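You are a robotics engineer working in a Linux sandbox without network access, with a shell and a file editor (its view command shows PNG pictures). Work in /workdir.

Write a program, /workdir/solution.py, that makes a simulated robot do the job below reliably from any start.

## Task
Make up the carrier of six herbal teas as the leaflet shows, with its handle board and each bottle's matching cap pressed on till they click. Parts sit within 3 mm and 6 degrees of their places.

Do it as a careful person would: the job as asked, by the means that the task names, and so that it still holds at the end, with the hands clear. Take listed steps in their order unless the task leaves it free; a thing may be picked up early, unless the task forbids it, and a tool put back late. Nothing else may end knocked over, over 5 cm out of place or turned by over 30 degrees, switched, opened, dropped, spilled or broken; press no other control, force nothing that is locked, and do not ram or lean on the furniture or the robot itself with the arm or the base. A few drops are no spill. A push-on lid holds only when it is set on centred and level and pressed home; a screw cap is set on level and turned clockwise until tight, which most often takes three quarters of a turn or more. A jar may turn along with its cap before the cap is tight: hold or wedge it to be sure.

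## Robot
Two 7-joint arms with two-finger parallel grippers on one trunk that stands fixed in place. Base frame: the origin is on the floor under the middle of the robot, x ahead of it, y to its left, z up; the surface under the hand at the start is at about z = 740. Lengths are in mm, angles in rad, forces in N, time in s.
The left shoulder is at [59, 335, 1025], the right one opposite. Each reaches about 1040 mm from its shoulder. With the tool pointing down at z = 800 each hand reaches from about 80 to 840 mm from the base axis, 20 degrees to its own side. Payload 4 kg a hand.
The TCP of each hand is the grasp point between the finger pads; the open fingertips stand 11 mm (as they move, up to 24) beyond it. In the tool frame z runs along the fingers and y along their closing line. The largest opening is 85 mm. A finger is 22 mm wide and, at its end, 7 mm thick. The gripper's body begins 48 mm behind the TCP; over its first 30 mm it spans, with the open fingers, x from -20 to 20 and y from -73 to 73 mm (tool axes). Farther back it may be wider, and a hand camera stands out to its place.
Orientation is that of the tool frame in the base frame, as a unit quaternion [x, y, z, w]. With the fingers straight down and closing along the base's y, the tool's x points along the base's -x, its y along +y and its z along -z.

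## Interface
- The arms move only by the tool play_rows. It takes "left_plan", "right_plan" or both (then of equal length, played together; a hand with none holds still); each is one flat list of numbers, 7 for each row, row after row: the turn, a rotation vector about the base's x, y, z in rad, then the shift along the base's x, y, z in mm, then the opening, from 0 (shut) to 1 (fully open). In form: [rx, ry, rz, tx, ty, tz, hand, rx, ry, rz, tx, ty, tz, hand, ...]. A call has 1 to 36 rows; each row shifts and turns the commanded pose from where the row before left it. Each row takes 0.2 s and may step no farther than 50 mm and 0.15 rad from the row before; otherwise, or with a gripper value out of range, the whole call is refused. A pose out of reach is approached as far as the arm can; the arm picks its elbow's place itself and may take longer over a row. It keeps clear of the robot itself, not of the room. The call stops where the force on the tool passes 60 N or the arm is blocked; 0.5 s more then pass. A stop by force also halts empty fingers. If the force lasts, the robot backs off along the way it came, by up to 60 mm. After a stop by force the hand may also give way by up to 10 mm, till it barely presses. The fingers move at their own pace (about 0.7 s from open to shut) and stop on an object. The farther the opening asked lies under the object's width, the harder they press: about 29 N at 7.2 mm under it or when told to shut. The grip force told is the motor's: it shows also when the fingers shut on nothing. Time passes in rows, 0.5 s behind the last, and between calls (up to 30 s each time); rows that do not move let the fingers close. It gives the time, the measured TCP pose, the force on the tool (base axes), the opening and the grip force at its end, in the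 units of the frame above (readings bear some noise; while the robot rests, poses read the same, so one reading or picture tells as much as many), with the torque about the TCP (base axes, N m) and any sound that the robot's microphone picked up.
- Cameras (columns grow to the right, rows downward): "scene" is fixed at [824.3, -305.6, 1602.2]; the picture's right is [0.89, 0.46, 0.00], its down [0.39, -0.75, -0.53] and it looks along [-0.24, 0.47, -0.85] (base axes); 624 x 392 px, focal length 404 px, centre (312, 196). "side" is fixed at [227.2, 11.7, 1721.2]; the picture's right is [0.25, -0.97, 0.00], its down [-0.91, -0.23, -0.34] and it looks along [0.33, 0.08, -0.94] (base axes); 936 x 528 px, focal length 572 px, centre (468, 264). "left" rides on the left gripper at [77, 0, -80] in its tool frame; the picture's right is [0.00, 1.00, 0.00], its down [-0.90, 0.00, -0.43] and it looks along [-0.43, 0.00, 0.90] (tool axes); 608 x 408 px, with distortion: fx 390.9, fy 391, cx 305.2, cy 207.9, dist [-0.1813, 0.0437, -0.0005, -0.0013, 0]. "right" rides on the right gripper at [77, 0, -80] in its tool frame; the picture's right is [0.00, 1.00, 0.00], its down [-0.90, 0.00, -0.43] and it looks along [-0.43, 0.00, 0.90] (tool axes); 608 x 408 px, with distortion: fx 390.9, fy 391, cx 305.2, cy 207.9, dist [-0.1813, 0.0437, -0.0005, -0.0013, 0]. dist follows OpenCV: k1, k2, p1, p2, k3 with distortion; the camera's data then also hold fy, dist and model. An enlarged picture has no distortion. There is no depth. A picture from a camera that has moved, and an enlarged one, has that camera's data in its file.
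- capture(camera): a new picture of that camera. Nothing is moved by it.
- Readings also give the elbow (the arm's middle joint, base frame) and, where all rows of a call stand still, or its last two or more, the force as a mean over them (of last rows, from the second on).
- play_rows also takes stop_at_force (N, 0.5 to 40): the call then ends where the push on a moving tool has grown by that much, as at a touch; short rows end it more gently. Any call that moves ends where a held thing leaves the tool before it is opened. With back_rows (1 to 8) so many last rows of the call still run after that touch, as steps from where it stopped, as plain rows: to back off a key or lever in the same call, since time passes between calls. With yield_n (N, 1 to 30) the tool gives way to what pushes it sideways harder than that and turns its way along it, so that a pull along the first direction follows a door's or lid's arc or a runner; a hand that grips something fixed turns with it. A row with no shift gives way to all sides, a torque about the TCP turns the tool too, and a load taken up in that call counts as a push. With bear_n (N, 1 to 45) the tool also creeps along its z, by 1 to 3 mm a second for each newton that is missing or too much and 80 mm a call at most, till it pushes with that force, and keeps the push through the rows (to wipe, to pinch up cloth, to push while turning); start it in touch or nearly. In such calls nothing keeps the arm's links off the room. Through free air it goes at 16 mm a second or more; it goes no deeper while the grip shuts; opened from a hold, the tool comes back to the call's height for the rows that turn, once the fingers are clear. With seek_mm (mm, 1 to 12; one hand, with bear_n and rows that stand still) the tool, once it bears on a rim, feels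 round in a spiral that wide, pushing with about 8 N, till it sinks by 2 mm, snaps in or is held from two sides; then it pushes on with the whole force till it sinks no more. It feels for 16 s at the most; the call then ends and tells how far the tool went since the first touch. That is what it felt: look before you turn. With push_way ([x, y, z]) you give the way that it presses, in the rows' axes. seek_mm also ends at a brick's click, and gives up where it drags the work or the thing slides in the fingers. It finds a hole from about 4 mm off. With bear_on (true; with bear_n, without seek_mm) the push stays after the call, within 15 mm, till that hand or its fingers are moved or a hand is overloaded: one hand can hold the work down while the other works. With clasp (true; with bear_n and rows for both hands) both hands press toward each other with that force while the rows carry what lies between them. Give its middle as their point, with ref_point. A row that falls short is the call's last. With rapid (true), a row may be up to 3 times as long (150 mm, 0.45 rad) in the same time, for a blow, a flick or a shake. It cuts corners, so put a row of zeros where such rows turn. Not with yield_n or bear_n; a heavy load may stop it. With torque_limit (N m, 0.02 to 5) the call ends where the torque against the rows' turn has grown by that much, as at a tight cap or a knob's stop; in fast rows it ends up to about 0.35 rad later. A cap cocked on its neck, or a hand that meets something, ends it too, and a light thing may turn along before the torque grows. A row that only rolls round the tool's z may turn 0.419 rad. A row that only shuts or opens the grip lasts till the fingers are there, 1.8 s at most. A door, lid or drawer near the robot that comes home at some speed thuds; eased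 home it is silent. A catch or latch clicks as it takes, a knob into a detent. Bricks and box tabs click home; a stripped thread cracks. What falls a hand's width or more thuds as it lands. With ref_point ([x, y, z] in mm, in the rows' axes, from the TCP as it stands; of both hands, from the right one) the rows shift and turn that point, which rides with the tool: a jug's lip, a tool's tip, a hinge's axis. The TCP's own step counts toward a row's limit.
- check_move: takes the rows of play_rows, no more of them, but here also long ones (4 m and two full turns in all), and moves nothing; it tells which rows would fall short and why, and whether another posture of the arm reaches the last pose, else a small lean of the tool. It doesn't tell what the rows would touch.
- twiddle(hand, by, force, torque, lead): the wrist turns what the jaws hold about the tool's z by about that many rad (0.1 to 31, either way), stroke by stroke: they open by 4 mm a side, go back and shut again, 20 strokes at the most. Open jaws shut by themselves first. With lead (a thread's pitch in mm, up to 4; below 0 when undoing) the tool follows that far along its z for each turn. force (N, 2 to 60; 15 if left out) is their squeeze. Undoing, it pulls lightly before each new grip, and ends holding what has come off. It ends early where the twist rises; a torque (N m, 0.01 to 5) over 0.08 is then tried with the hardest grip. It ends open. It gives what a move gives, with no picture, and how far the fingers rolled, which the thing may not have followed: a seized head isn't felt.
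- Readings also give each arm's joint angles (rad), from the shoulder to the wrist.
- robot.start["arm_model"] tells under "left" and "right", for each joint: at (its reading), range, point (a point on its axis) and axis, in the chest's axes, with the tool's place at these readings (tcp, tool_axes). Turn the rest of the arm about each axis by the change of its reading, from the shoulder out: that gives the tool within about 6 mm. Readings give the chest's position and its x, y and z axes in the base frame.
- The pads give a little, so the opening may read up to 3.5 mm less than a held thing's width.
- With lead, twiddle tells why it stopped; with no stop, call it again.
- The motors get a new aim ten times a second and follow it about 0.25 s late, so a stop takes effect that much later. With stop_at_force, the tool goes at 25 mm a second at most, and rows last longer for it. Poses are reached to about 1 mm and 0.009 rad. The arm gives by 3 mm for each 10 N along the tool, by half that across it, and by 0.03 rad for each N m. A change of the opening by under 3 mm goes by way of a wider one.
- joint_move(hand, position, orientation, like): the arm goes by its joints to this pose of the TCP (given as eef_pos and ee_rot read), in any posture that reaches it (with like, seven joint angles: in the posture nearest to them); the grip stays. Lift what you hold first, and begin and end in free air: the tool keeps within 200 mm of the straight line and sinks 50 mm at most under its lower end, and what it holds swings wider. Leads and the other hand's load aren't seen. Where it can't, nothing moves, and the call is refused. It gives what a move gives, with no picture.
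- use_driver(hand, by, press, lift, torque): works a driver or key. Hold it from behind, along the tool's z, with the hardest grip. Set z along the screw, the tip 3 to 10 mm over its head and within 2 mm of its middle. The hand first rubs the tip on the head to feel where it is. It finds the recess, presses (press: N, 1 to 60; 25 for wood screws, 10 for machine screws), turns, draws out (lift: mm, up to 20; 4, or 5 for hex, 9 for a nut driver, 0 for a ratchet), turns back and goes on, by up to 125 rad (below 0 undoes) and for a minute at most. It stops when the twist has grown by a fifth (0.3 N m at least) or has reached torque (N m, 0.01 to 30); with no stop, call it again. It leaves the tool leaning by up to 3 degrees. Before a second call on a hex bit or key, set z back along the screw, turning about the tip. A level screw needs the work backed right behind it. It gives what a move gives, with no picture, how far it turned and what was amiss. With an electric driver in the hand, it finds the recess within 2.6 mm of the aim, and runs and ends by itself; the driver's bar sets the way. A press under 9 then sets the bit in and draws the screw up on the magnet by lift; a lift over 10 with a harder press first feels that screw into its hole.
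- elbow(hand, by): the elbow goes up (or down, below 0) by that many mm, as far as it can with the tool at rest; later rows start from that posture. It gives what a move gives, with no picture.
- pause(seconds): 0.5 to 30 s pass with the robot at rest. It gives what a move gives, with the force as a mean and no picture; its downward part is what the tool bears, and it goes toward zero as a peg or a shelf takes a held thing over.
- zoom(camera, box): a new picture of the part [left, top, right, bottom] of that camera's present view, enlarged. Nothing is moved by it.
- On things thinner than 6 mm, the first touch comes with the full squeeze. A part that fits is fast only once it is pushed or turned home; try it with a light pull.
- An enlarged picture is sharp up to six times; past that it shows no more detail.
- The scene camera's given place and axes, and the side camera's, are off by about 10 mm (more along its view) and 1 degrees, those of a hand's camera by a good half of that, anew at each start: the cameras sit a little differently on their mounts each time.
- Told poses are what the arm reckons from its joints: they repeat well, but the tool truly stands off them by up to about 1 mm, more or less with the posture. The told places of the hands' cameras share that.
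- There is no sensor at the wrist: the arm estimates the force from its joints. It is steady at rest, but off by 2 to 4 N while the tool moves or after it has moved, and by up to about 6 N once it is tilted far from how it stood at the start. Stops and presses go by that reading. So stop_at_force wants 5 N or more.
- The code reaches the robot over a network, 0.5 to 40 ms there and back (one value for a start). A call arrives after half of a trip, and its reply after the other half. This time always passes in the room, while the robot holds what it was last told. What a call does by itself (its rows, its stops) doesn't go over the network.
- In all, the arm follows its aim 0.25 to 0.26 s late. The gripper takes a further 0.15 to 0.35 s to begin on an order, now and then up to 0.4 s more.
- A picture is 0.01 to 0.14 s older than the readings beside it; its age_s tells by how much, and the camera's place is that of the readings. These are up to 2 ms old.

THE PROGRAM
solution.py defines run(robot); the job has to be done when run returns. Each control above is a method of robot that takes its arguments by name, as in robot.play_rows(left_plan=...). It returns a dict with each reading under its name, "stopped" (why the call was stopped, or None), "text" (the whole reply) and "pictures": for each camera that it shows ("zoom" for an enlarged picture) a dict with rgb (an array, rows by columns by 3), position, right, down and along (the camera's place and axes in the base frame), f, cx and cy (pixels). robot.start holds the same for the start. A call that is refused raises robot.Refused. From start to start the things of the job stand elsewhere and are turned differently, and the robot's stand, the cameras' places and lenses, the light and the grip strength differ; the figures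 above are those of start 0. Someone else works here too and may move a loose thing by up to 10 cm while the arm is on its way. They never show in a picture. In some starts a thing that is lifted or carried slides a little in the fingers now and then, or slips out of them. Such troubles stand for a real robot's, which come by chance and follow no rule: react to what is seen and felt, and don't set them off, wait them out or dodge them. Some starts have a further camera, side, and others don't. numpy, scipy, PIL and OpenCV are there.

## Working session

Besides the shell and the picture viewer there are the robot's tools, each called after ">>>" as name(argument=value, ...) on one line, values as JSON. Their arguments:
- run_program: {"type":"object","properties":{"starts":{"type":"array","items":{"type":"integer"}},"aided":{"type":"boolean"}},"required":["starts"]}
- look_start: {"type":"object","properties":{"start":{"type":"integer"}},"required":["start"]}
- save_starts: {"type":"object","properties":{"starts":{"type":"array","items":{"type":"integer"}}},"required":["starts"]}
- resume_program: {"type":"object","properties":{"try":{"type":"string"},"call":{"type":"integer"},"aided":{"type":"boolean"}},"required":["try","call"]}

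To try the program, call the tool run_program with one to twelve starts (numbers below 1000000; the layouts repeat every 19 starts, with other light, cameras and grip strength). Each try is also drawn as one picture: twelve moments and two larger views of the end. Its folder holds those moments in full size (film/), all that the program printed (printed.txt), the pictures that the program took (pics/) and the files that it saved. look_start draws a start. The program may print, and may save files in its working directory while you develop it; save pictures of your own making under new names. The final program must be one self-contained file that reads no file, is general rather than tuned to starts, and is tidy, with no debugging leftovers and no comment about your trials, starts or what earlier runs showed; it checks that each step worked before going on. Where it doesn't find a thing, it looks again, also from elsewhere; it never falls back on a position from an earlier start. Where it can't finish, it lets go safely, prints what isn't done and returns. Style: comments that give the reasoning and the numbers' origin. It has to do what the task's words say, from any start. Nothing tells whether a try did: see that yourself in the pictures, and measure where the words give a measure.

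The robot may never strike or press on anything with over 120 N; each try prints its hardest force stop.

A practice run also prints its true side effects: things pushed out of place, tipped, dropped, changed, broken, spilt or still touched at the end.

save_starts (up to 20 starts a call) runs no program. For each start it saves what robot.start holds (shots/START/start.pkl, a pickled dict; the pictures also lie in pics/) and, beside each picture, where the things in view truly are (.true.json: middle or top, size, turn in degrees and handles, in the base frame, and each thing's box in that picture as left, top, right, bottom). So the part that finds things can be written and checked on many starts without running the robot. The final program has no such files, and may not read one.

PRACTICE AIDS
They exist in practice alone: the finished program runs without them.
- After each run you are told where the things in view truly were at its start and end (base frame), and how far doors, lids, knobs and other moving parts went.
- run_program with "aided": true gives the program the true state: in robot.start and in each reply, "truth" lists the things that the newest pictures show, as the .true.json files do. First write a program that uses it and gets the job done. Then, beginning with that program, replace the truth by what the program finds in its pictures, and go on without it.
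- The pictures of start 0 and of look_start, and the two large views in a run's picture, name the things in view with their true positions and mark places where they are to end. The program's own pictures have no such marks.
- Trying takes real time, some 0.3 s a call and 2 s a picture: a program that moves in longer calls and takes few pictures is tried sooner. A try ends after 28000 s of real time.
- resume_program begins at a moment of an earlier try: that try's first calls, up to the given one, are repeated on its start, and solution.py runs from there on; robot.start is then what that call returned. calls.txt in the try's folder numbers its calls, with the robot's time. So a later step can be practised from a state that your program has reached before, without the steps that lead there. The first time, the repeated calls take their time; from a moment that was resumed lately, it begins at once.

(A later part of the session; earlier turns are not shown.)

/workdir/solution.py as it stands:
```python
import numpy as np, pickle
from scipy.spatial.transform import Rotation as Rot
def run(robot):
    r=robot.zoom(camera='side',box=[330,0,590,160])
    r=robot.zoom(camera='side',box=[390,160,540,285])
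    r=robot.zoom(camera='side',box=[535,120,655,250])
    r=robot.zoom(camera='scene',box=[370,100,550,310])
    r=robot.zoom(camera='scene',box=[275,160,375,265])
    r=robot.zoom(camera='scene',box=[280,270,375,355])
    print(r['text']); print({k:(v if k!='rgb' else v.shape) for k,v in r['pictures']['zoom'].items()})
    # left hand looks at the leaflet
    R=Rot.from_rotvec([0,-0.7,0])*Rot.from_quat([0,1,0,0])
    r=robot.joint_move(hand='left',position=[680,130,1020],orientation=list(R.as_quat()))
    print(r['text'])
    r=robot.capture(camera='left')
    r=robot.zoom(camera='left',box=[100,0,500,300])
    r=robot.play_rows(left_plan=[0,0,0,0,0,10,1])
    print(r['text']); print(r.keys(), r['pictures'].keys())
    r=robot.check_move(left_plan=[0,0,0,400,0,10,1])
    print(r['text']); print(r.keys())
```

>>> run_program(starts=[0], aided=true)

```text
start 0: the program ran to its end; ended at 4 s after 11 calls; force stops 0; side effects: none; picture: runs/002_start0/film.png
truly, at the start (base frame, mm): wooden bottle carrier middle [632.0, 126.0, 771.0], turned -95.0 degrees; short divider middle [749.0, -35.0, 777.0], turned 0.0 degrees; short divider middle [749.0, -75.0, 777.0], turned 0.0 degrees; yellow tea bottle middle [445.0, 190.0, 802.0], turned -4.0 degrees; yellow tea bottle middle [739.0, 405.0, 802.0], turned 34.0 degrees; red tea bottle middle [720.0, 289.0, 802.0], turned 9.0 degrees; red tea bottle middle [521.0, 288.0, 802.0], turned 50.0 degrees; green tea bottle middle [630.0, 303.0, 802.0], turned -11.0 degrees; green tea bottle middle [506.0, 373.0, 802.0], turned 14.0 degrees; handle board middle [749.0, -115.0, 829.0], turned 0.0 degrees; yellow bottle cap middle [575.0, -34.0, 747.0], turned 62.0 degrees; yellow bottle cap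 middle [444.0, -34.0, 747.0], turned 71.0 degrees; red bottle cap middle [503.0, -118.0, 747.0], turned 108.0 degrees; red bottle cap middle [514.0, -30.0, 747.0], turned 90.0 degrees; green bottle cap middle [626.0, -198.0, 747.0], turned 119.0 degrees; green bottle cap middle [599.0, -121.0, 747.0], turned 93.0 degrees
truly, at the end (base frame, mm): wooden bottle carrier middle [632.0, 126.0, 771.0], turned -95.0 degrees; short divider middle [749.0, -35.0, 777.0], turned 0.0 degrees; short divider middle [749.0, -75.0, 777.0], turned 0.0 degrees; yellow tea bottle middle [445.0, 190.0, 802.0], turned -4.0 degrees; yellow tea bottle middle [739.0, 405.0, 802.0], turned 34.0 degrees; red tea bottle middle [720.0, 289.0, 802.0], turned 9.0 degrees; red tea bottle middle [521.0, 288.0, 802.0], turned 50.0 degrees; green tea bottle middle [630.0, 303.0, 802.0], turned -11.0 degrees; green tea bottle middle [506.0, 373.0, 802.0], turned 14.0 degrees; handle board middle [749.0, -115.0, 829.0], turned 0.0 degrees; yellow bottle cap middle [575.0, -34.0, 747.0], turned 62.0 degrees; yellow bottle cap middle [444.0, -34.0, 747.0], turned 71.0 degrees; red bottle cap middle [503.0, -118.0, 747.0], turned 108.0 degrees; red bottle cap middle [514.0, -30.0, 747.0], turned 90.0 degrees; green bottle cap middle [626.0, -198.0, 747.0], turned 119.0 degrees; green bottle cap middle [599.0, -121.0, 747.0], turned 93.0 degrees
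4.61 times; it has an f, cx and cy of its own
{'position': array([ 824.3, -305.6, 1602.2]), 'right': array([0.8875, 0.4607, 0.    ]), 'down': array([ 0.3918, -0.7547, -0.5263]), 'along': array([-0.2425,  0.4671, -0.8503]), 'f': 1863.0, 'cx': 240.5, 'cy': -341.3, 'age_s': 0.066, 'rgb': (392, 624, 3)}
time: 3.1
left_eef_pos: [680.2, 130.0, 1020.0]
left_ee_rot: [0.001, 0.94, 0.002, 0.341]
left_force: [-0.1, 1.8, 0.3]
left_ft_torque: [-0.32, 0.05, 0.14]
left_opening: 85.2
left_grasp_force: 0.0
left_joint angles: [0.312, 0.473, -0.195, 1.578, 0.747, 0.574, 2.154]
left_elbow: [242.9, 276.9, 1400.0]
right_eef_pos: [503.0, -206.6, 1038.8]
right_ee_rot: [0.0, 1.0, 0.0, 0.0]
right_force: [0.0, 0.0, 0.2]
right_ft_torque: [-0.04, -0.07, -0.08]
right_opening: 85.2
right_grasp_force: 0.1
right_joint angles: [-0.297, 0.531, -0.948, 1.396, 0.429, 1.428, 2.498]
right_elbow: [257.0, -398.9, 1389.8]
chest position: [0.1, 0.1, 1024.8]
chest axes: [[1.0, 0.0, 0.0], [0.0, 1.0, 0.0], [0.0, 0.0, 1.0]]
time: 3.9
left_eef_pos: [679.7, 129.8, 1030.0]
left_ee_rot: [0.001, 0.94, 0.001, 0.341]
left_force: [1.6, 2.2, -1.9]
left_ft_torque: [-0.03, -0.11, -0.07]
left_opening: 85.2
left_grasp_force: 0.0
left_joint angles: [0.3, 0.463, -0.213, 1.562, 0.73, 0.597, 2.18]
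left_elbow: [240.0, 280.1, 1402.1]
right_eef_pos: [503.0, -206.5, 1038.9]
right_ee_rot: [0.0, 1.0, 0.0, 0.0]
right_force: [0.1, -0.2, 0.0]
right_ft_torque: [-0.09, -0.11, -0.08]
right_opening: 85.2
right_grasp_force: 0.0
right_joint angles: [-0.297, 0.531, -0.948, 1.396, 0.429, 1.428, 2.498]
right_elbow: [257.0, -398.9, 1389.8]
left joints allow a turn about the tool's z of: [1.047, -6.283]
chest position: [0.1, 0.1, 1024.8]
chest axes: [[1.0, 0.0, 0.0], [0.0, 1.0, 0.0], [0.0, 0.0, 1.0]]
dict_keys(['stopped', 'text', 'time', 'left_eef_pos', 'left_ee_rot', 'left_force', 'left_ft_torque', 'left_opening', 'left_grasp_force', 'left_joint angles', 'left_elbow', 'right_eef_pos', 'right_ee_rot', 'right_force', 'right_ft_torque', 'right_opening', 'right_grasp_force', 'right_joint angles', 'right_elbow', "left joints allow a turn about the tool's z of", 'chest position', 'chest axes', 'truth', 'pictures']) dict_keys([])
left hand would fall short: row 1 (row 1: joint 4 at its end (1 is at the shoulder); short by 157.0 mm and 0.0 rad; no clear posture reaches the last pose from here)
dict_keys(['stopped', 'text', 'left hand would fall short', 'truth', 'pictures'])
```

```bash
cd /workdir; ls -R runs/002_start0 | head -50; cat runs/002_start0/calls.txt
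```

```text
runs/002_start0:
calls.txt
film
film.png
pics
printed.txt
solution.py

runs/002_start0/film:
00_0s.png
01_0s.png
02_0s.png
03_0s.png
04_0s.png
05_0s.png
06_4s.png
07_4s.png
08_4s.png
09_4s.png
10_4s.png
11_4s.png

runs/002_start0/pics:
000_left.json
000_left.png
000_right.json
000_right.png
000_scene.json
000_scene.png
000_side.json
000_side.png
001_zoom.json
001_zoom.png
002_zoom.json
002_zoom.png
003_zoom.json
003_zoom.png
004_zoom.json
004_zoom.png
005_zoom.json
005_zoom.png
006_zoom.json
006_zoom.png
008_left.json
008_left.png
009_zoom.json
009_zoom.png
1 0.1 s zoom
2 0.2 s zoom
3 0.2 s zoom
4 0.2 s zoom
5 0.3 s zoom
6 0.3 s zoom
7 3.1 s joint_move
8 3.1 s capture
9 3.2 s zoom
10 3.9 s play_rows
11 3.9 s check_move
```

View /workdir/runs/002_start0/pics/001_zoom.png

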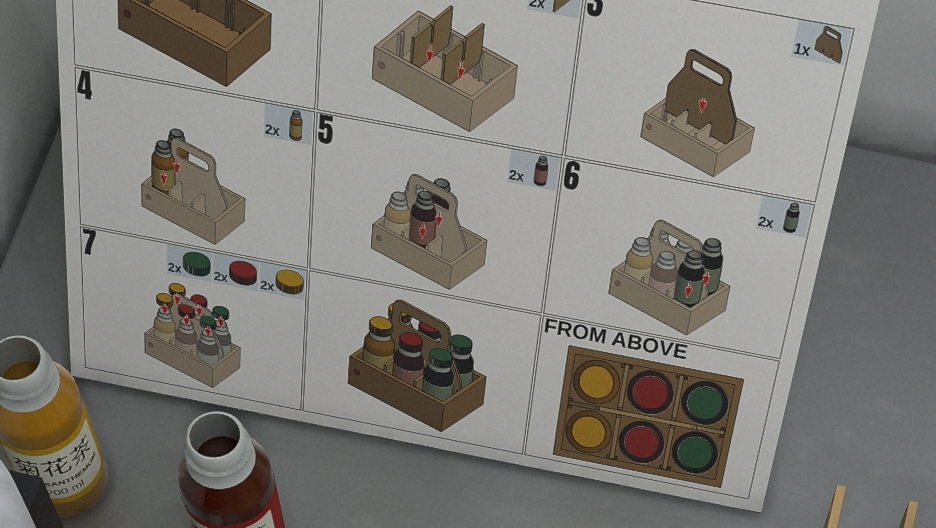

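View /workdir/runs/002_start0/pics/002_zoom.png

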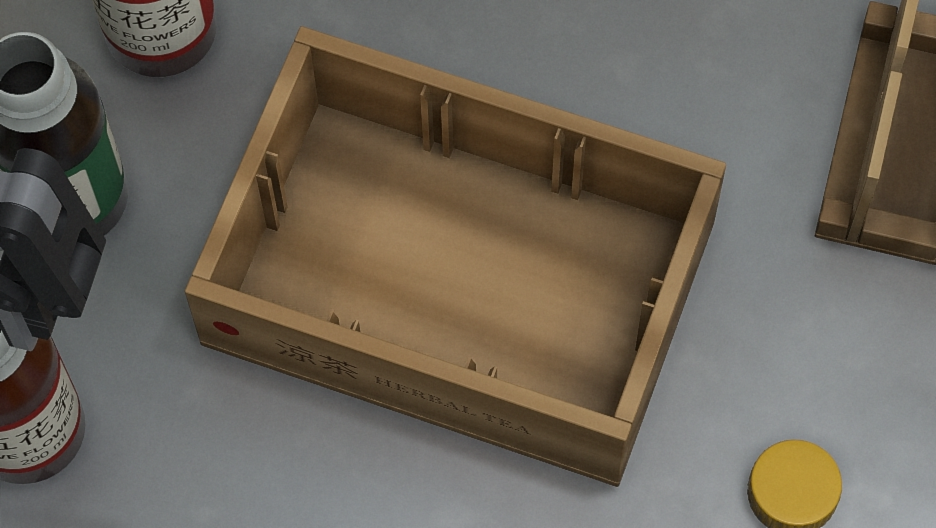

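View /workdir/runs/002_start0/pics/003_zoom.png

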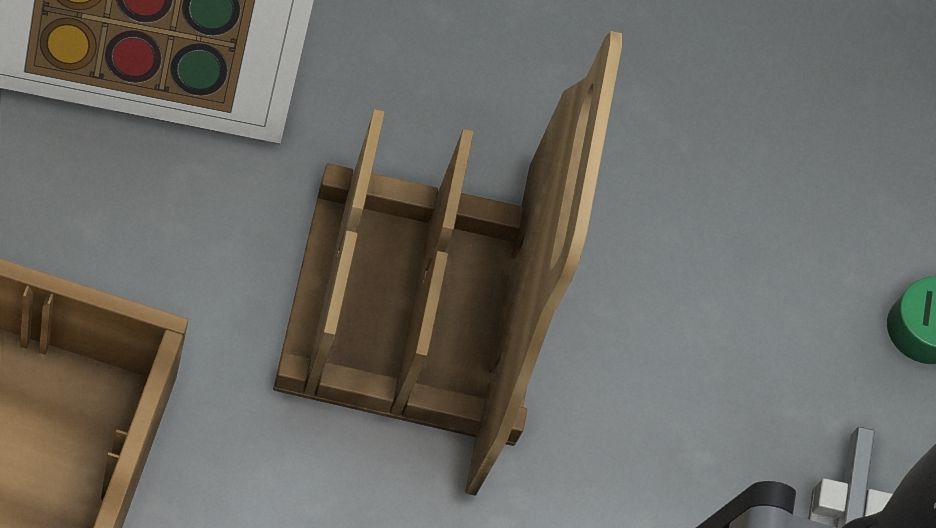

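View /workdir/runs/002_start0/pics/008_left.png

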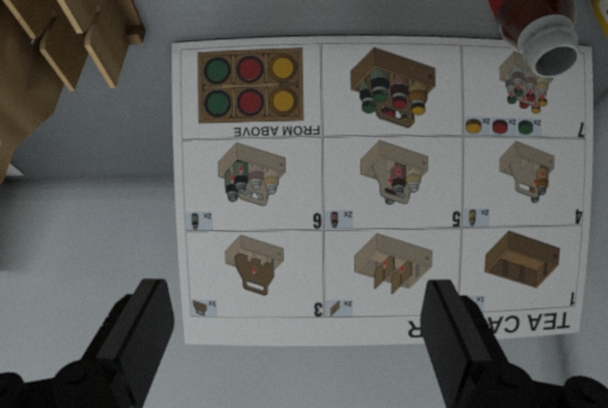

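View /workdir/runs/002_start0/pics/009_zoom.png

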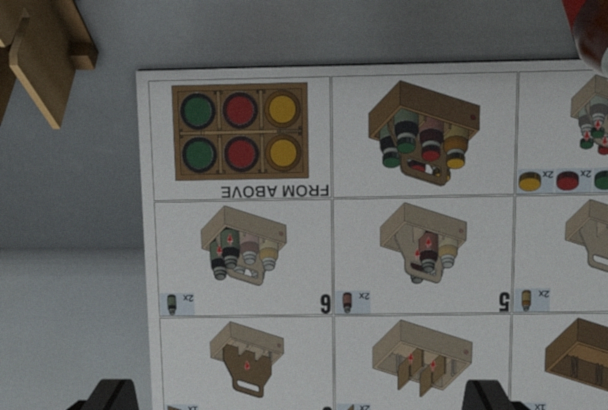

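View /workdir/runs/002_start0/film.png

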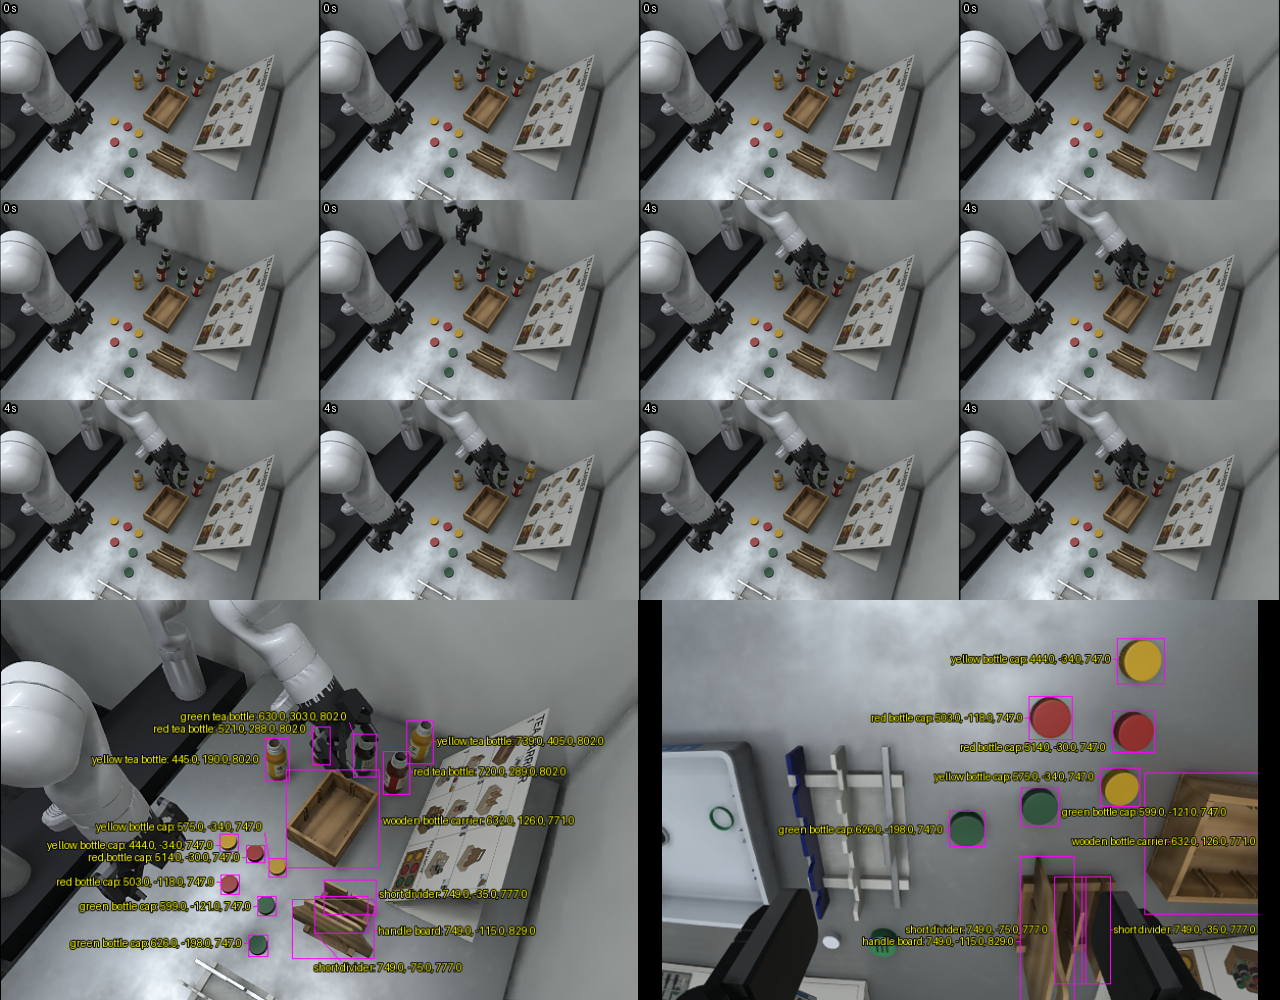

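```bash
cd /workdir; python3 -c "
import cv2, numpy as np, pickle
def proj(p,P):
    d=np.array(P)-p['position']; z=d@p['along']; return np.stack([p['cx']+p['f']*(d@p['right'])/z,p['cy']+p['f']*(d@p['down'])/z],-1)
tiles=[]
for i in range(19):
    s=pickle.load(open(f'shots/{i}/start.pkl','rb'))
    p=s['pictures']['side']; print(i,p['position'],p['along'],p['f'],p['rgb'].shape, s['pictures']['scene']['f'], s['pictures']['left']['f'],s['pictures']['left']['dist'])
    tiles.append(cv2.resize(p['rgb'][...,::-1],(624,352),interpolation=cv2.INTER_AREA))
tiles+= [tiles[0]*0]*2
cv2.imwrite('v/sides0.png',np.vstack([np.hstack(tiles[k:k+3]) for k in range(0,9,3)]))
cv2.imwrite('v/sides1.png',np.vstack([np.hstack(tiles[k:k+3]) for k in range(9,21,3)]))
"
```

```text
0 [ 227.2   11.7 1721.2] [ 0.3301  0.0844 -0.9402] 571.8 (528, 936, 3) 404.0 390.9 [-0.1813  0.0437 -0.0005 -0.0013  0.    ]
1 [ 401.3  -42.3 1718.6] [ 0.1911  0.1062 -0.9758] 475.6 (528, 936, 3) 444.1 390.9 [-0.1813  0.0437 -0.0005 -0.0013  0.    ]
2 [ 668.2  351.7 2084.8] [-0.0915 -0.1804 -0.9793] 718.1 (528, 936, 3) 464.5 390.9 [-0.1813  0.0437 -0.0005 -0.0013  0.    ]
3 [ 394.8   45.1 1783.9] [ 0.1303  0.003  -0.9915] 476.5 (528, 936, 3) 494.9 390.9 [-0.1813  0.0437 -0.0005 -0.0013  0.    ]
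4 [ 301.6   94.2 1725.8] [ 0.245   0.0236 -0.9692] 592.1 (528, 936, 3) 426.5 390.9 [-0.1813  0.0437 -0.0005 -0.0013  0.    ]
5 [ 384.7  106.6 1771.2] [ 0.2324 -0.0195 -0.9724] 685.0 (528, 936, 3) 387.0 390.9 [-0.1813  0.0437 -0.0005 -0.0013  0.    ]
6 [ 252.8   48.7 1744.7] [ 0.3014  0.0534 -0.952 ] 608.9 (528, 936, 3) 446.4 390.9 [-0.1813  0.0437 -0.0005 -0.0013  0.    ]
7 [ 433.   217.1 1774. ] [ 0.1191 -0.1679 -0.9786] 535.1 (528, 936, 3) 463.6 390.9 [-0.1813  0.0437 -0.0005 -0.0013  0.    ]
8 [ 416.3   94.  1797.4] [ 0.1404 -0.0399 -0.9893] 490.8 (528, 936, 3) 442.0 390.9 [-0.1813  0.0437 -0.0005 -0.0013  0.    ]
9 [ 397.1  371.  1777.8] [ 0.1884 -0.3016 -0.9346] 577.0 (528, 936, 3) 480.0 390.9 [-0.1813  0.0437 -0.0005 -0.0013  0.    ]
10 [ 398.5  245.5 1754.8] [ 0.2724 -0.1568 -0.9493] 664.9 (528, 936, 3) 384.2 390.9 [-0.1813  0.0437 -0.0005 -0.0013  0.    ]
11 [ 422.3  206.6 1777.7] [ 0.1686 -0.0634 -0.9836] 555.7 (528, 936, 3) 462.5 390.9 [-0.1813  0.0437 -0.0005 -0.0013  0.    ]
12 [ 415.1  291.5 1739.1] [ 0.1796 -0.1979 -0.9636] 490.2 (528, 936, 3) 538.5 390.9 [-0.1813  0.0437 -0.0005 -0.0013  0.    ]
13 [ 414.6   -6.2 1756.2] [ 0.1195  0.1288 -0.9844] 514.2 (528, 936, 3) 538.5 390.9 [-0.1813  0.0437 -0.0005 -0.0013  0.    ]
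14 [ 218.9  217.4 2134.4] [ 0.2271 -0.041  -0.973 ] 725.3 (528, 936, 3) 458.8 390.9 [-0.1813  0.0437 -0.0005 -0.0013  0.    ]
15 [ 394.3  160.5 1785.7] [ 0.1977 -0.0264 -0.9799] 419.1 (528, 936, 3) 473.9 390.9 [-0.1813  0.0437 -0.0005 -0.0013  0.    ]
16 [ 341.6   56.7 1801.9] [ 0.1699  0.0313 -0.985 ] 462.1 (528, 936, 3) 405.4 390.9 [-0.1813  0.0437 -0.0005 -0.0013  0.    ]
17 [ 319.2  171.  1768. ] [ 0.2322 -0.1019 -0.9673] 522.4 (528, 936, 3) 538.5 390.9 [-0.1813  0.0437 -0.0005 -0.0013  0.    ]
18 [ 423.5  -39.5 1755.7] [ 0.1063  0.1035 -0.9889] 470.9 (528, 936, 3) 538.5 390.9 [-0.1813  0.0437 -0.0005 -0.0013  0.    ]
```

View /workdir/v/sides0.png

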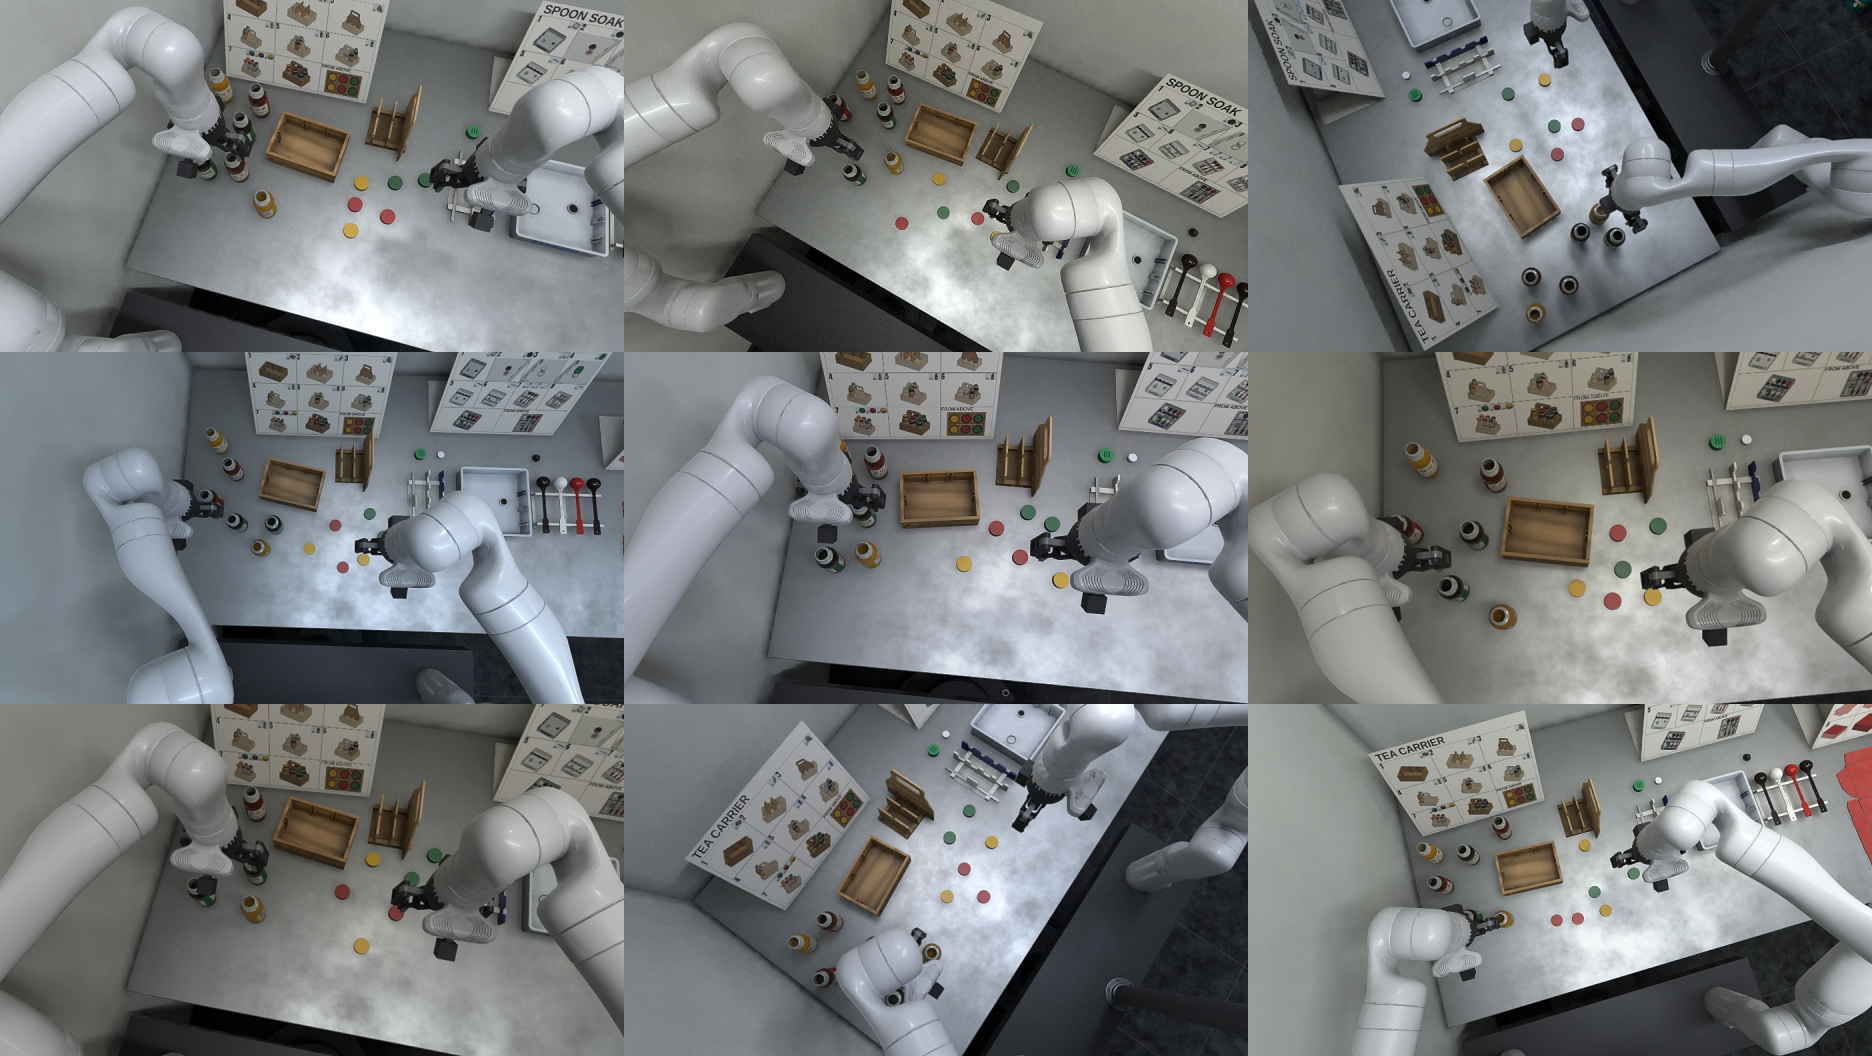

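View /workdir/v/sides1.png

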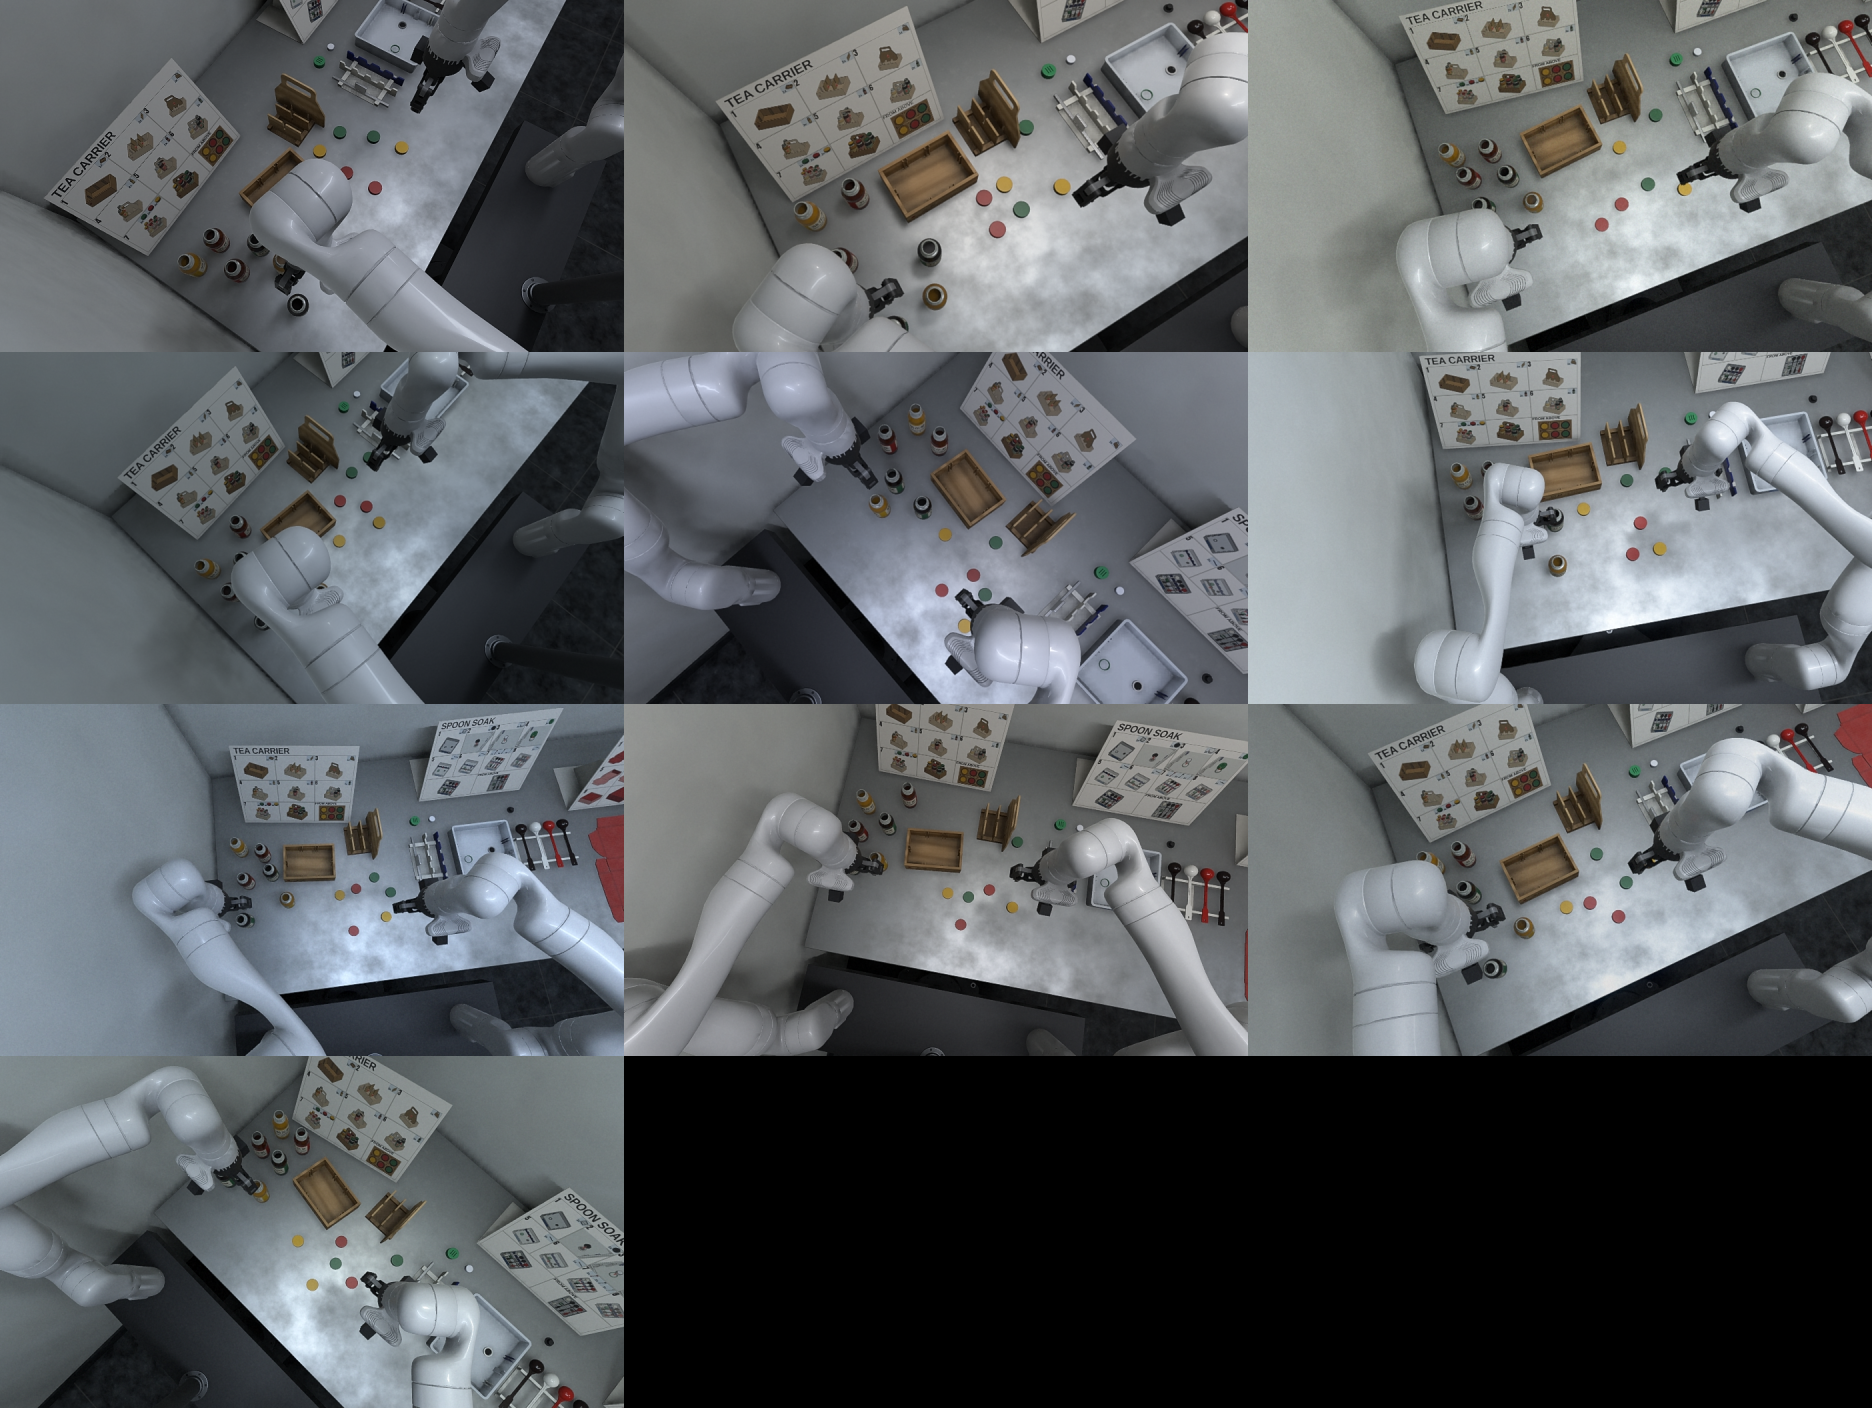

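```bash
cd /workdir
python3 -c "
import pickle, numpy as np
s=pickle.load(open('shots/0/start.pkl','rb'))
def back(p,u,v,z):
    d=p['along']+p['right']*(u-p['cx'])/p['f']+p['down']*(v-p['cy'])/p['f']
    return p['position']+d*(z-p['position'][2])/d[2]
p=s['pictures']['side']
for uv in [(190,400),(335,37),(549,154),(352,110),(580,42),(800,80),(600,513),(710,198)]: print(uv,back(p,*uv,740).round())
p=s['pictures']['scene']
for uv in [(258,72),(547,178),(376,294),(464,334),(424,160)]: print(uv,back(p,*uv,740).round())
def tri(a,ua,b,ub):
    A=[];B=[]
    for p,(u,v) in((a,ua),(b,ub)):
        d=p['along']+p['right']*(u-p['cx'])/p['f']+p['down']*(v-p['cy'])/p['f']; d/=np.linalg.norm(d)
        M=np.eye(3)-np.outer(d,d);A.append(M);B.append(M@p['position'])
    return np.linalg.solve(sum(A),sum(B))
import json
l=json.load(open('runs/002_start0/pics/008_left.json'));l={k:np.array(v) for k,v in l.items()}
print(tri(p,(489,286),l,(183,344)), tri(p,(376,294),l,(172,42)),tri(p,(537,106),l,(580,333)))
"

```

```text
(190, 400) [220. 492. 740.]
(335, 37) [1000.  502.  740.]
(549, 154) [833.   3. 740.]
(352, 110) [835. 409. 740.]
(580, 42) [1117.   -6.  740.]
(800, 80) [1133. -465.  740.]
(600, 513) [ 219. -205.  740.]
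(710, 198) [ 815. -314.  740.]
(258, 72) [222. 492. 740.]
(547, 178) [1092.  496.  740.]
(376, 294) [818.   9. 740.]
(464, 334) [1013.   15.  740.]
(424, 160) [791. 405. 740.]
[971.19235251   9.33213759 994.05449116] [821.05118498   8.19094142 752.46793438] [963.21793749 407.59526097 996.54975635]
```

```bash
cd /workdir; mkdir -p dev; cat > dev/x_base.py <<'EOF'
import numpy as np, pickle
from scipy.spatial.transform import Rotation as Rot
def tool(yaw,tilt,roll=0):
    return (Rot.from_euler('z',yaw,degrees=True)*Rot.from_euler('y',-tilt,degrees=True)*Rot.from_euler('x',180+roll,degrees=True)).as_matrix()
class Arm:
    def __init__(s,robot,side):
        s.robot=robot;s.side=side;s.grip=1.0;s.note(robot.start);s.log=[]
    def note(s,r):
        s.r=r;s.p=np.array(r[s.side+'_eef_pos']);s.R=Rot.from_quat(r[s.side+'_ee_rot']).as_matrix();s.f=np.array(r[s.side+'_force']);s.w=r[s.side+'_opening']
    def rows(s,rows,**k):
        for i in range(0,len(rows),36):
            r=s.robot.play_rows(**{s.side+'_plan':[float(x) for row in rows[i:i+36] for x in row]},**k);s.note(r)
            if r['stopped']: break
        return r
    def go(s,p=None,R=None,grip=None,step=35,hold=1,**k):
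        p=s.p if p is None else np.array(p,float);R=s.R if R is None else R
        if grip is not None:s.grip=grip
        rv=Rot.from_matrix(R@s.R.T).as_rotvec();d=p-s.p
        n=int(max(1,np.ceil(np.linalg.norm(d)/step),np.ceil(np.linalg.norm(rv)/0.14)))
        r=s.rows([[*(rv/n),*(d/n),s.grip]]*n+[[0]*6+[s.grip]]*hold,**k)
        print(s.side,'go',p.round(1),'->',s.p,'rot err',np.degrees(Rot.from_matrix(R@s.R.T).as_rotvec()).round(2),'F',s.f,'w',s.w,'q',r[s.side+'_joint angles'],'elb',r[s.side+'_elbow'],r['stopped'] or '',{k:v for k,v in r.items() if 'sound' in k or 'heard' in k})
        return r
    def shot(s,box=None,tag='',cam=None):
        cam=cam or s.side
        r=s.robot.capture(camera=cam) if box is None else s.robot.zoom(camera=cam,box=box)
        p=dict(r['pictures'][cam if box is None else 'zoom']);p.update(tcp=s.p,R=s.R,tag=tag,w=s.w,cam=cam)
        s.log.append(p);return p
    def look(s,P,rad,tag=''):
        C=s.p+s.R@np.array([77,0,-80.]);ax=s.R@np.array([[0,1,0],[-.9026,0,-.4305],[-.4305,0,.9026]]).T
        d=(np.array(P)-C)@ax;x=d[:2]/d[2];r2=x@x;k=1-.1813*r2+.0437*r2*r2
        u,v=305.2+390.9*x[0]*k,207.9+391*x[1]*k;h=max(34,391*rad/d[2]);w=h*608/408
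        u=np.clip(u,w,608-w);v=np.clip(v,h,408-h)
        return s.shot([float(max(0,u-w)),float(max(0,v-h)),float(min(608,u+w)),float(min(408,v+h))],tag)
    def aim(s,P,yaw,tilt,dist):
        R=tool(yaw,tilt);C=np.array(P)-R@np.array([-.4305,0,.9026])*dist
        return s.go(C-R@np.array([77,0,-80.]),R)
EOF
cat dev/x_base.py > solution.py; cat >> solution.py <<'EOF'
def run(robot):
    L=Arm(robot,'left');Rr=Arm(robot,'right')
    Rr.go([450,-350,1050])
    L.go([480,200,1040],tool(-100,0));L.go([480,200,1040],tool(0,10))
    L.shot(tag='a')
    L.aim([632,126,800],-5,25,260);L.shot(tag='ctop');L.look([632,126,790],80,'ctop')
    L.look([690,150,790],22,'ribtop');L.look([625,40,790],22,'ribtop2')
    L.aim([690,150,780],-5,60,260);L.look([690,150,775],35,'ribfront')
    L.go([520,150,1000],tool(-40,40))
    L.aim([625,40,780],-95,60,260);L.look([625,40,775],35,'ribfront2')
    L.go([680,100,1000],tool(-90,50))
    L.aim([749,-55,790],-90,65,300);L.shot(tag='rack');L.look([749,-35,777],48,'div')
    L.go([600,200,1020],tool(-40,30))
    L.go([500,100,1000],tool(0,30))
    Rr.go([450,-350,1050],tool(100,0));Rr.go([500,-350,1050],tool(0,10))
    Rr.go([620,-350,950],tool(60,50))
    Rr.aim([749,-115,830],75,75,290);Rr.shot(tag='handle');Rr.look([749,-115,830],95,'handle');Rr.look([749,-115,775],50,'handlefoot')
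    Rr.go([450,-250,900],tool(75,75))
    Rr.aim([445,190,820],75,80,380);Rr.look([445,190,802],70,'bottle');Rr.look([445,190,850],25,'neck')
    Rr.look([444,-34,747],25,'cap')
    Rr.go([450,-300,1000],tool(90,85))
    L.go([450,100,900],tool(0,0),grip=0.08);L.go(hold=3)
    Rr.aim([450,100,990],90,95,420);Rr.shot(tag='gripside');Rr.look([470,100,960],100,'gripside')
    L.shot(tag='fingers')
    L.go([450,100,900],tool(-90,0));Rr.look([450,100,950],80,'gripfront')
    L.go(grip=0.58,hold=6);Rr.look([450,100,950],80,'gripfront50');L.shot(tag='fingers')
    pickle.dump(L.log+Rr.log,open('log.pkl','wb'))
EOF
```

```text
(no output)
```

>>> run_program(starts=[0], aided=true)

```text
start 0: the program ran to its end; ended at 53 s after 44 calls; force stops 0; side effects: none; picture: runs/003_start0/film.png
truly, at the start (base frame, mm): wooden bottle carrier middle [632.0, 126.0, 771.0], turned -95.0 degrees; short divider middle [749.0, -35.0, 777.0], turned 0.0 degrees; short divider middle [749.0, -75.0, 777.0], turned 0.0 degrees; yellow tea bottle middle [445.0, 190.0, 802.0], turned -4.0 degrees; yellow tea bottle middle [739.0, 405.0, 802.0], turned 34.0 degrees; red tea bottle middle [720.0, 289.0, 802.0], turned 9.0 degrees; red tea bottle middle [521.0, 288.0, 802.0], turned 50.0 degrees; green tea bottle middle [630.0, 303.0, 802.0], turned -11.0 degrees; green tea bottle middle [506.0, 373.0, 802.0], turned 14.0 degrees; handle board middle [749.0, -115.0, 829.0], turned 0.0 degrees; yellow bottle cap middle [575.0, -34.0, 747.0], turned 62.0 degrees; yellow bottle cap middle [444.0, -34.0, 747.0], turned 71.0 degrees; red bottle cap middle [503.0, -118.0, 747.0], turned 108.0 degrees; red bottle cap middle [514.0, -30.0, 747.0], turned 90.0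 degrees; green bottle cap middle [626.0, -198.0, 747.0], turned 119.0 degrees; green bottle cap middle [599.0, -121.0, 747.0], turned 93.0 degrees
truly, at the end (base frame, mm): wooden bottle carrier middle [632.0, 126.0, 771.0], turned -95.0 degrees; short divider middle [749.0, -35.0, 777.0], turned 0.0 degrees; short divider middle [749.0, -75.0, 777.0], turned 0.0 degrees; yellow tea bottle middle [445.0, 190.0, 802.0], turned -4.0 degrees; yellow tea bottle middle [739.0, 405.0, 802.0], turned 34.0 degrees; red tea bottle middle [720.0, 289.0, 802.0], turned 9.0 degrees; red tea bottle middle [521.0, 288.0, 802.0], turned 50.0 degrees; green tea bottle middle [630.0, 303.0, 802.0], turned -11.0 degrees; green tea bottle middle [506.0, 373.0, 802.0], turned 14.0 degrees; handle board middle [749.0, -115.0, 829.0], turned 0.0 degrees; yellow bottle cap middle [575.0, -34.0, 747.0], turned 62.0 degrees; yellow bottle cap middle [444.0, -34.0, 747.0], turned 71.0 degrees; red bottle cap middle [503.0, -118.0, 747.0], turned 108.0 degrees; red bottle cap middle [514.0, -30.0, 747.0], turned 90.0 degrees; green bottle cap middle [626.0, -198.0, 747.0], turned 119.0 degrees; green bottle cap middle [599.0, -121.0, 747.0], turned 93.0 degrees
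3, -1.915] elb [200.1, 233.1, 1410.2]  {}
left go [ 500.  100. 1000.] -> [499.4  99.6 999.9] rot err [-0.14 -0.2   0.08] F [-0.3  1.2 -0.3] w 85.2 q [1.674, 0.709, 1.635, 1.913, 2.302, -0.843, -2.916] elb [43.1, 51.9, 1340.0]  {}
right go [ 450. -350. 1050.] -> [ 449.8 -349.6 1050.4] rot err [-0.18  0.15  0.02] F [ 2.8 -0.2 -0.2] w 85.2 q [-0.592, 0.271, -0.695, 1.597, 0.173, 1.335, 1.62] elb [145.8, -396.2, 1431.1]  {}
right go [ 500. -350. 1050.] -> [ 500.8 -350.2 1049.6] rot err [-0.24 -0.13  0.09] F [1.8 0.7 1.5] w 85.2 q [-0.349, 0.223, -0.365, 1.623, 0.082, 1.136, -0.031] elb [144.0, -367.0, 1435.9]  {}
right go [ 620. -350.  950.] -> [ 619.4 -349.9  950. ] rot err [-0.1  -0.01 -0.28] F [0.1 1.8 1.2] w 85.2 q [-1.047, 0.953, -1.066, 1.6, -0.089, 0.733, 1.44] elb [221.9, -629.0, 1273.0]  {}
right go [ 706.8 -272.6  923.3] -> [ 706.4 -272.8  923. ] rot err [0.16 0.19 0.22] F [-1.4  1.5  0.4] w 85.2 q [-0.831, 1.45, -1.218, 1.159, -0.115, 0.991, 1.728] elb [334.1, -643.9, 1081.0]  {}
right go [ 450. -250.  900.] -> [ 450.4 -250.   900.4] rot err [-0.23 -0.02  0.01] F [-0.4  1.1  2.5] w 85.2 q [-1.323, 1.435, -1.218, 2.07, -0.063, 0.559, 1.864] elb [153.1, -736.0, 1087.9]  {}
right go [381.9 -45.6 950.9] -> [381.9 -45.  950.3] rot err [ 0.14  0.07 -0.18] F [ 0.4 -0.9  0.8] w 85.2 q [-0.846, 1.588, -1.408, 2.498, -0.143, -0.354, 1.81] elb [330.9, -652.1, 1024.0]  {}
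right go [ 450. -300. 1000.] -> [ 449.7 -300.8 1000.4] rot err [-0.02 -0.05  0.06] F [1.3 3.2 1.1] w 85.2 q [-1.288, 1.438, -1.375, 1.723, -0.103, 1.15, 1.763] elb [165.9, -732.9, 1087.1]  {}
left go [450. 100. 900.] -> [450.6 100.1 899.9] rot err [-0.   -0.11 -0.11] F [-0.9  0.   0.3] w 6.4 q [1.286, 0.841, 1.34, 1.733, 2.288, -1.293, -2.89] elb [158.9, 27.9, 1301.1]  {}
left go [450.6 100.1 899.9] -> [450.6 100.  900.1] rot err [0. 0. 0.] F [-0.8  0.   0.2] w 6.4 q [1.286, 0.84, 1.342, 1.735, 2.288, -1.293, -2.889] elb [158.9, 27.9, 1301.1]  {}
right go [ 450.  -207.  1067.3] -> [ 450.3 -206.5 1066.8] rot err [ 0.07 -0.23 -0.01] F [0.1 1.9 1.6] w 85.2 q [-1.169, 1.489, -1.491, 1.888, -0.251, 0.876, 1.773] elb [213.0, -720.0, 1065.0]  {}
left go [450. 100. 900.] -> [450.1 100.  900.1] rot err [-0.08 -0.08 -0.08] F [-0.7  1.3  0.5] w 6.4 q [1.145, 0.644, 0.97, 1.73, 2.552, -1.093, -1.555] elb [172.9, 99.8, 1358.0]  {}
left go [450.1 100.  900.1] -> [450.1 100.  900. ] rot err [0. 0. 0.] F [-0.5  1.1  1. ] w 50.0 q [1.147, 0.644, 0.97, 1.73, 2.552, -1.093, -1.555] elb [173.1, 99.0, 1358.0]  {}
```

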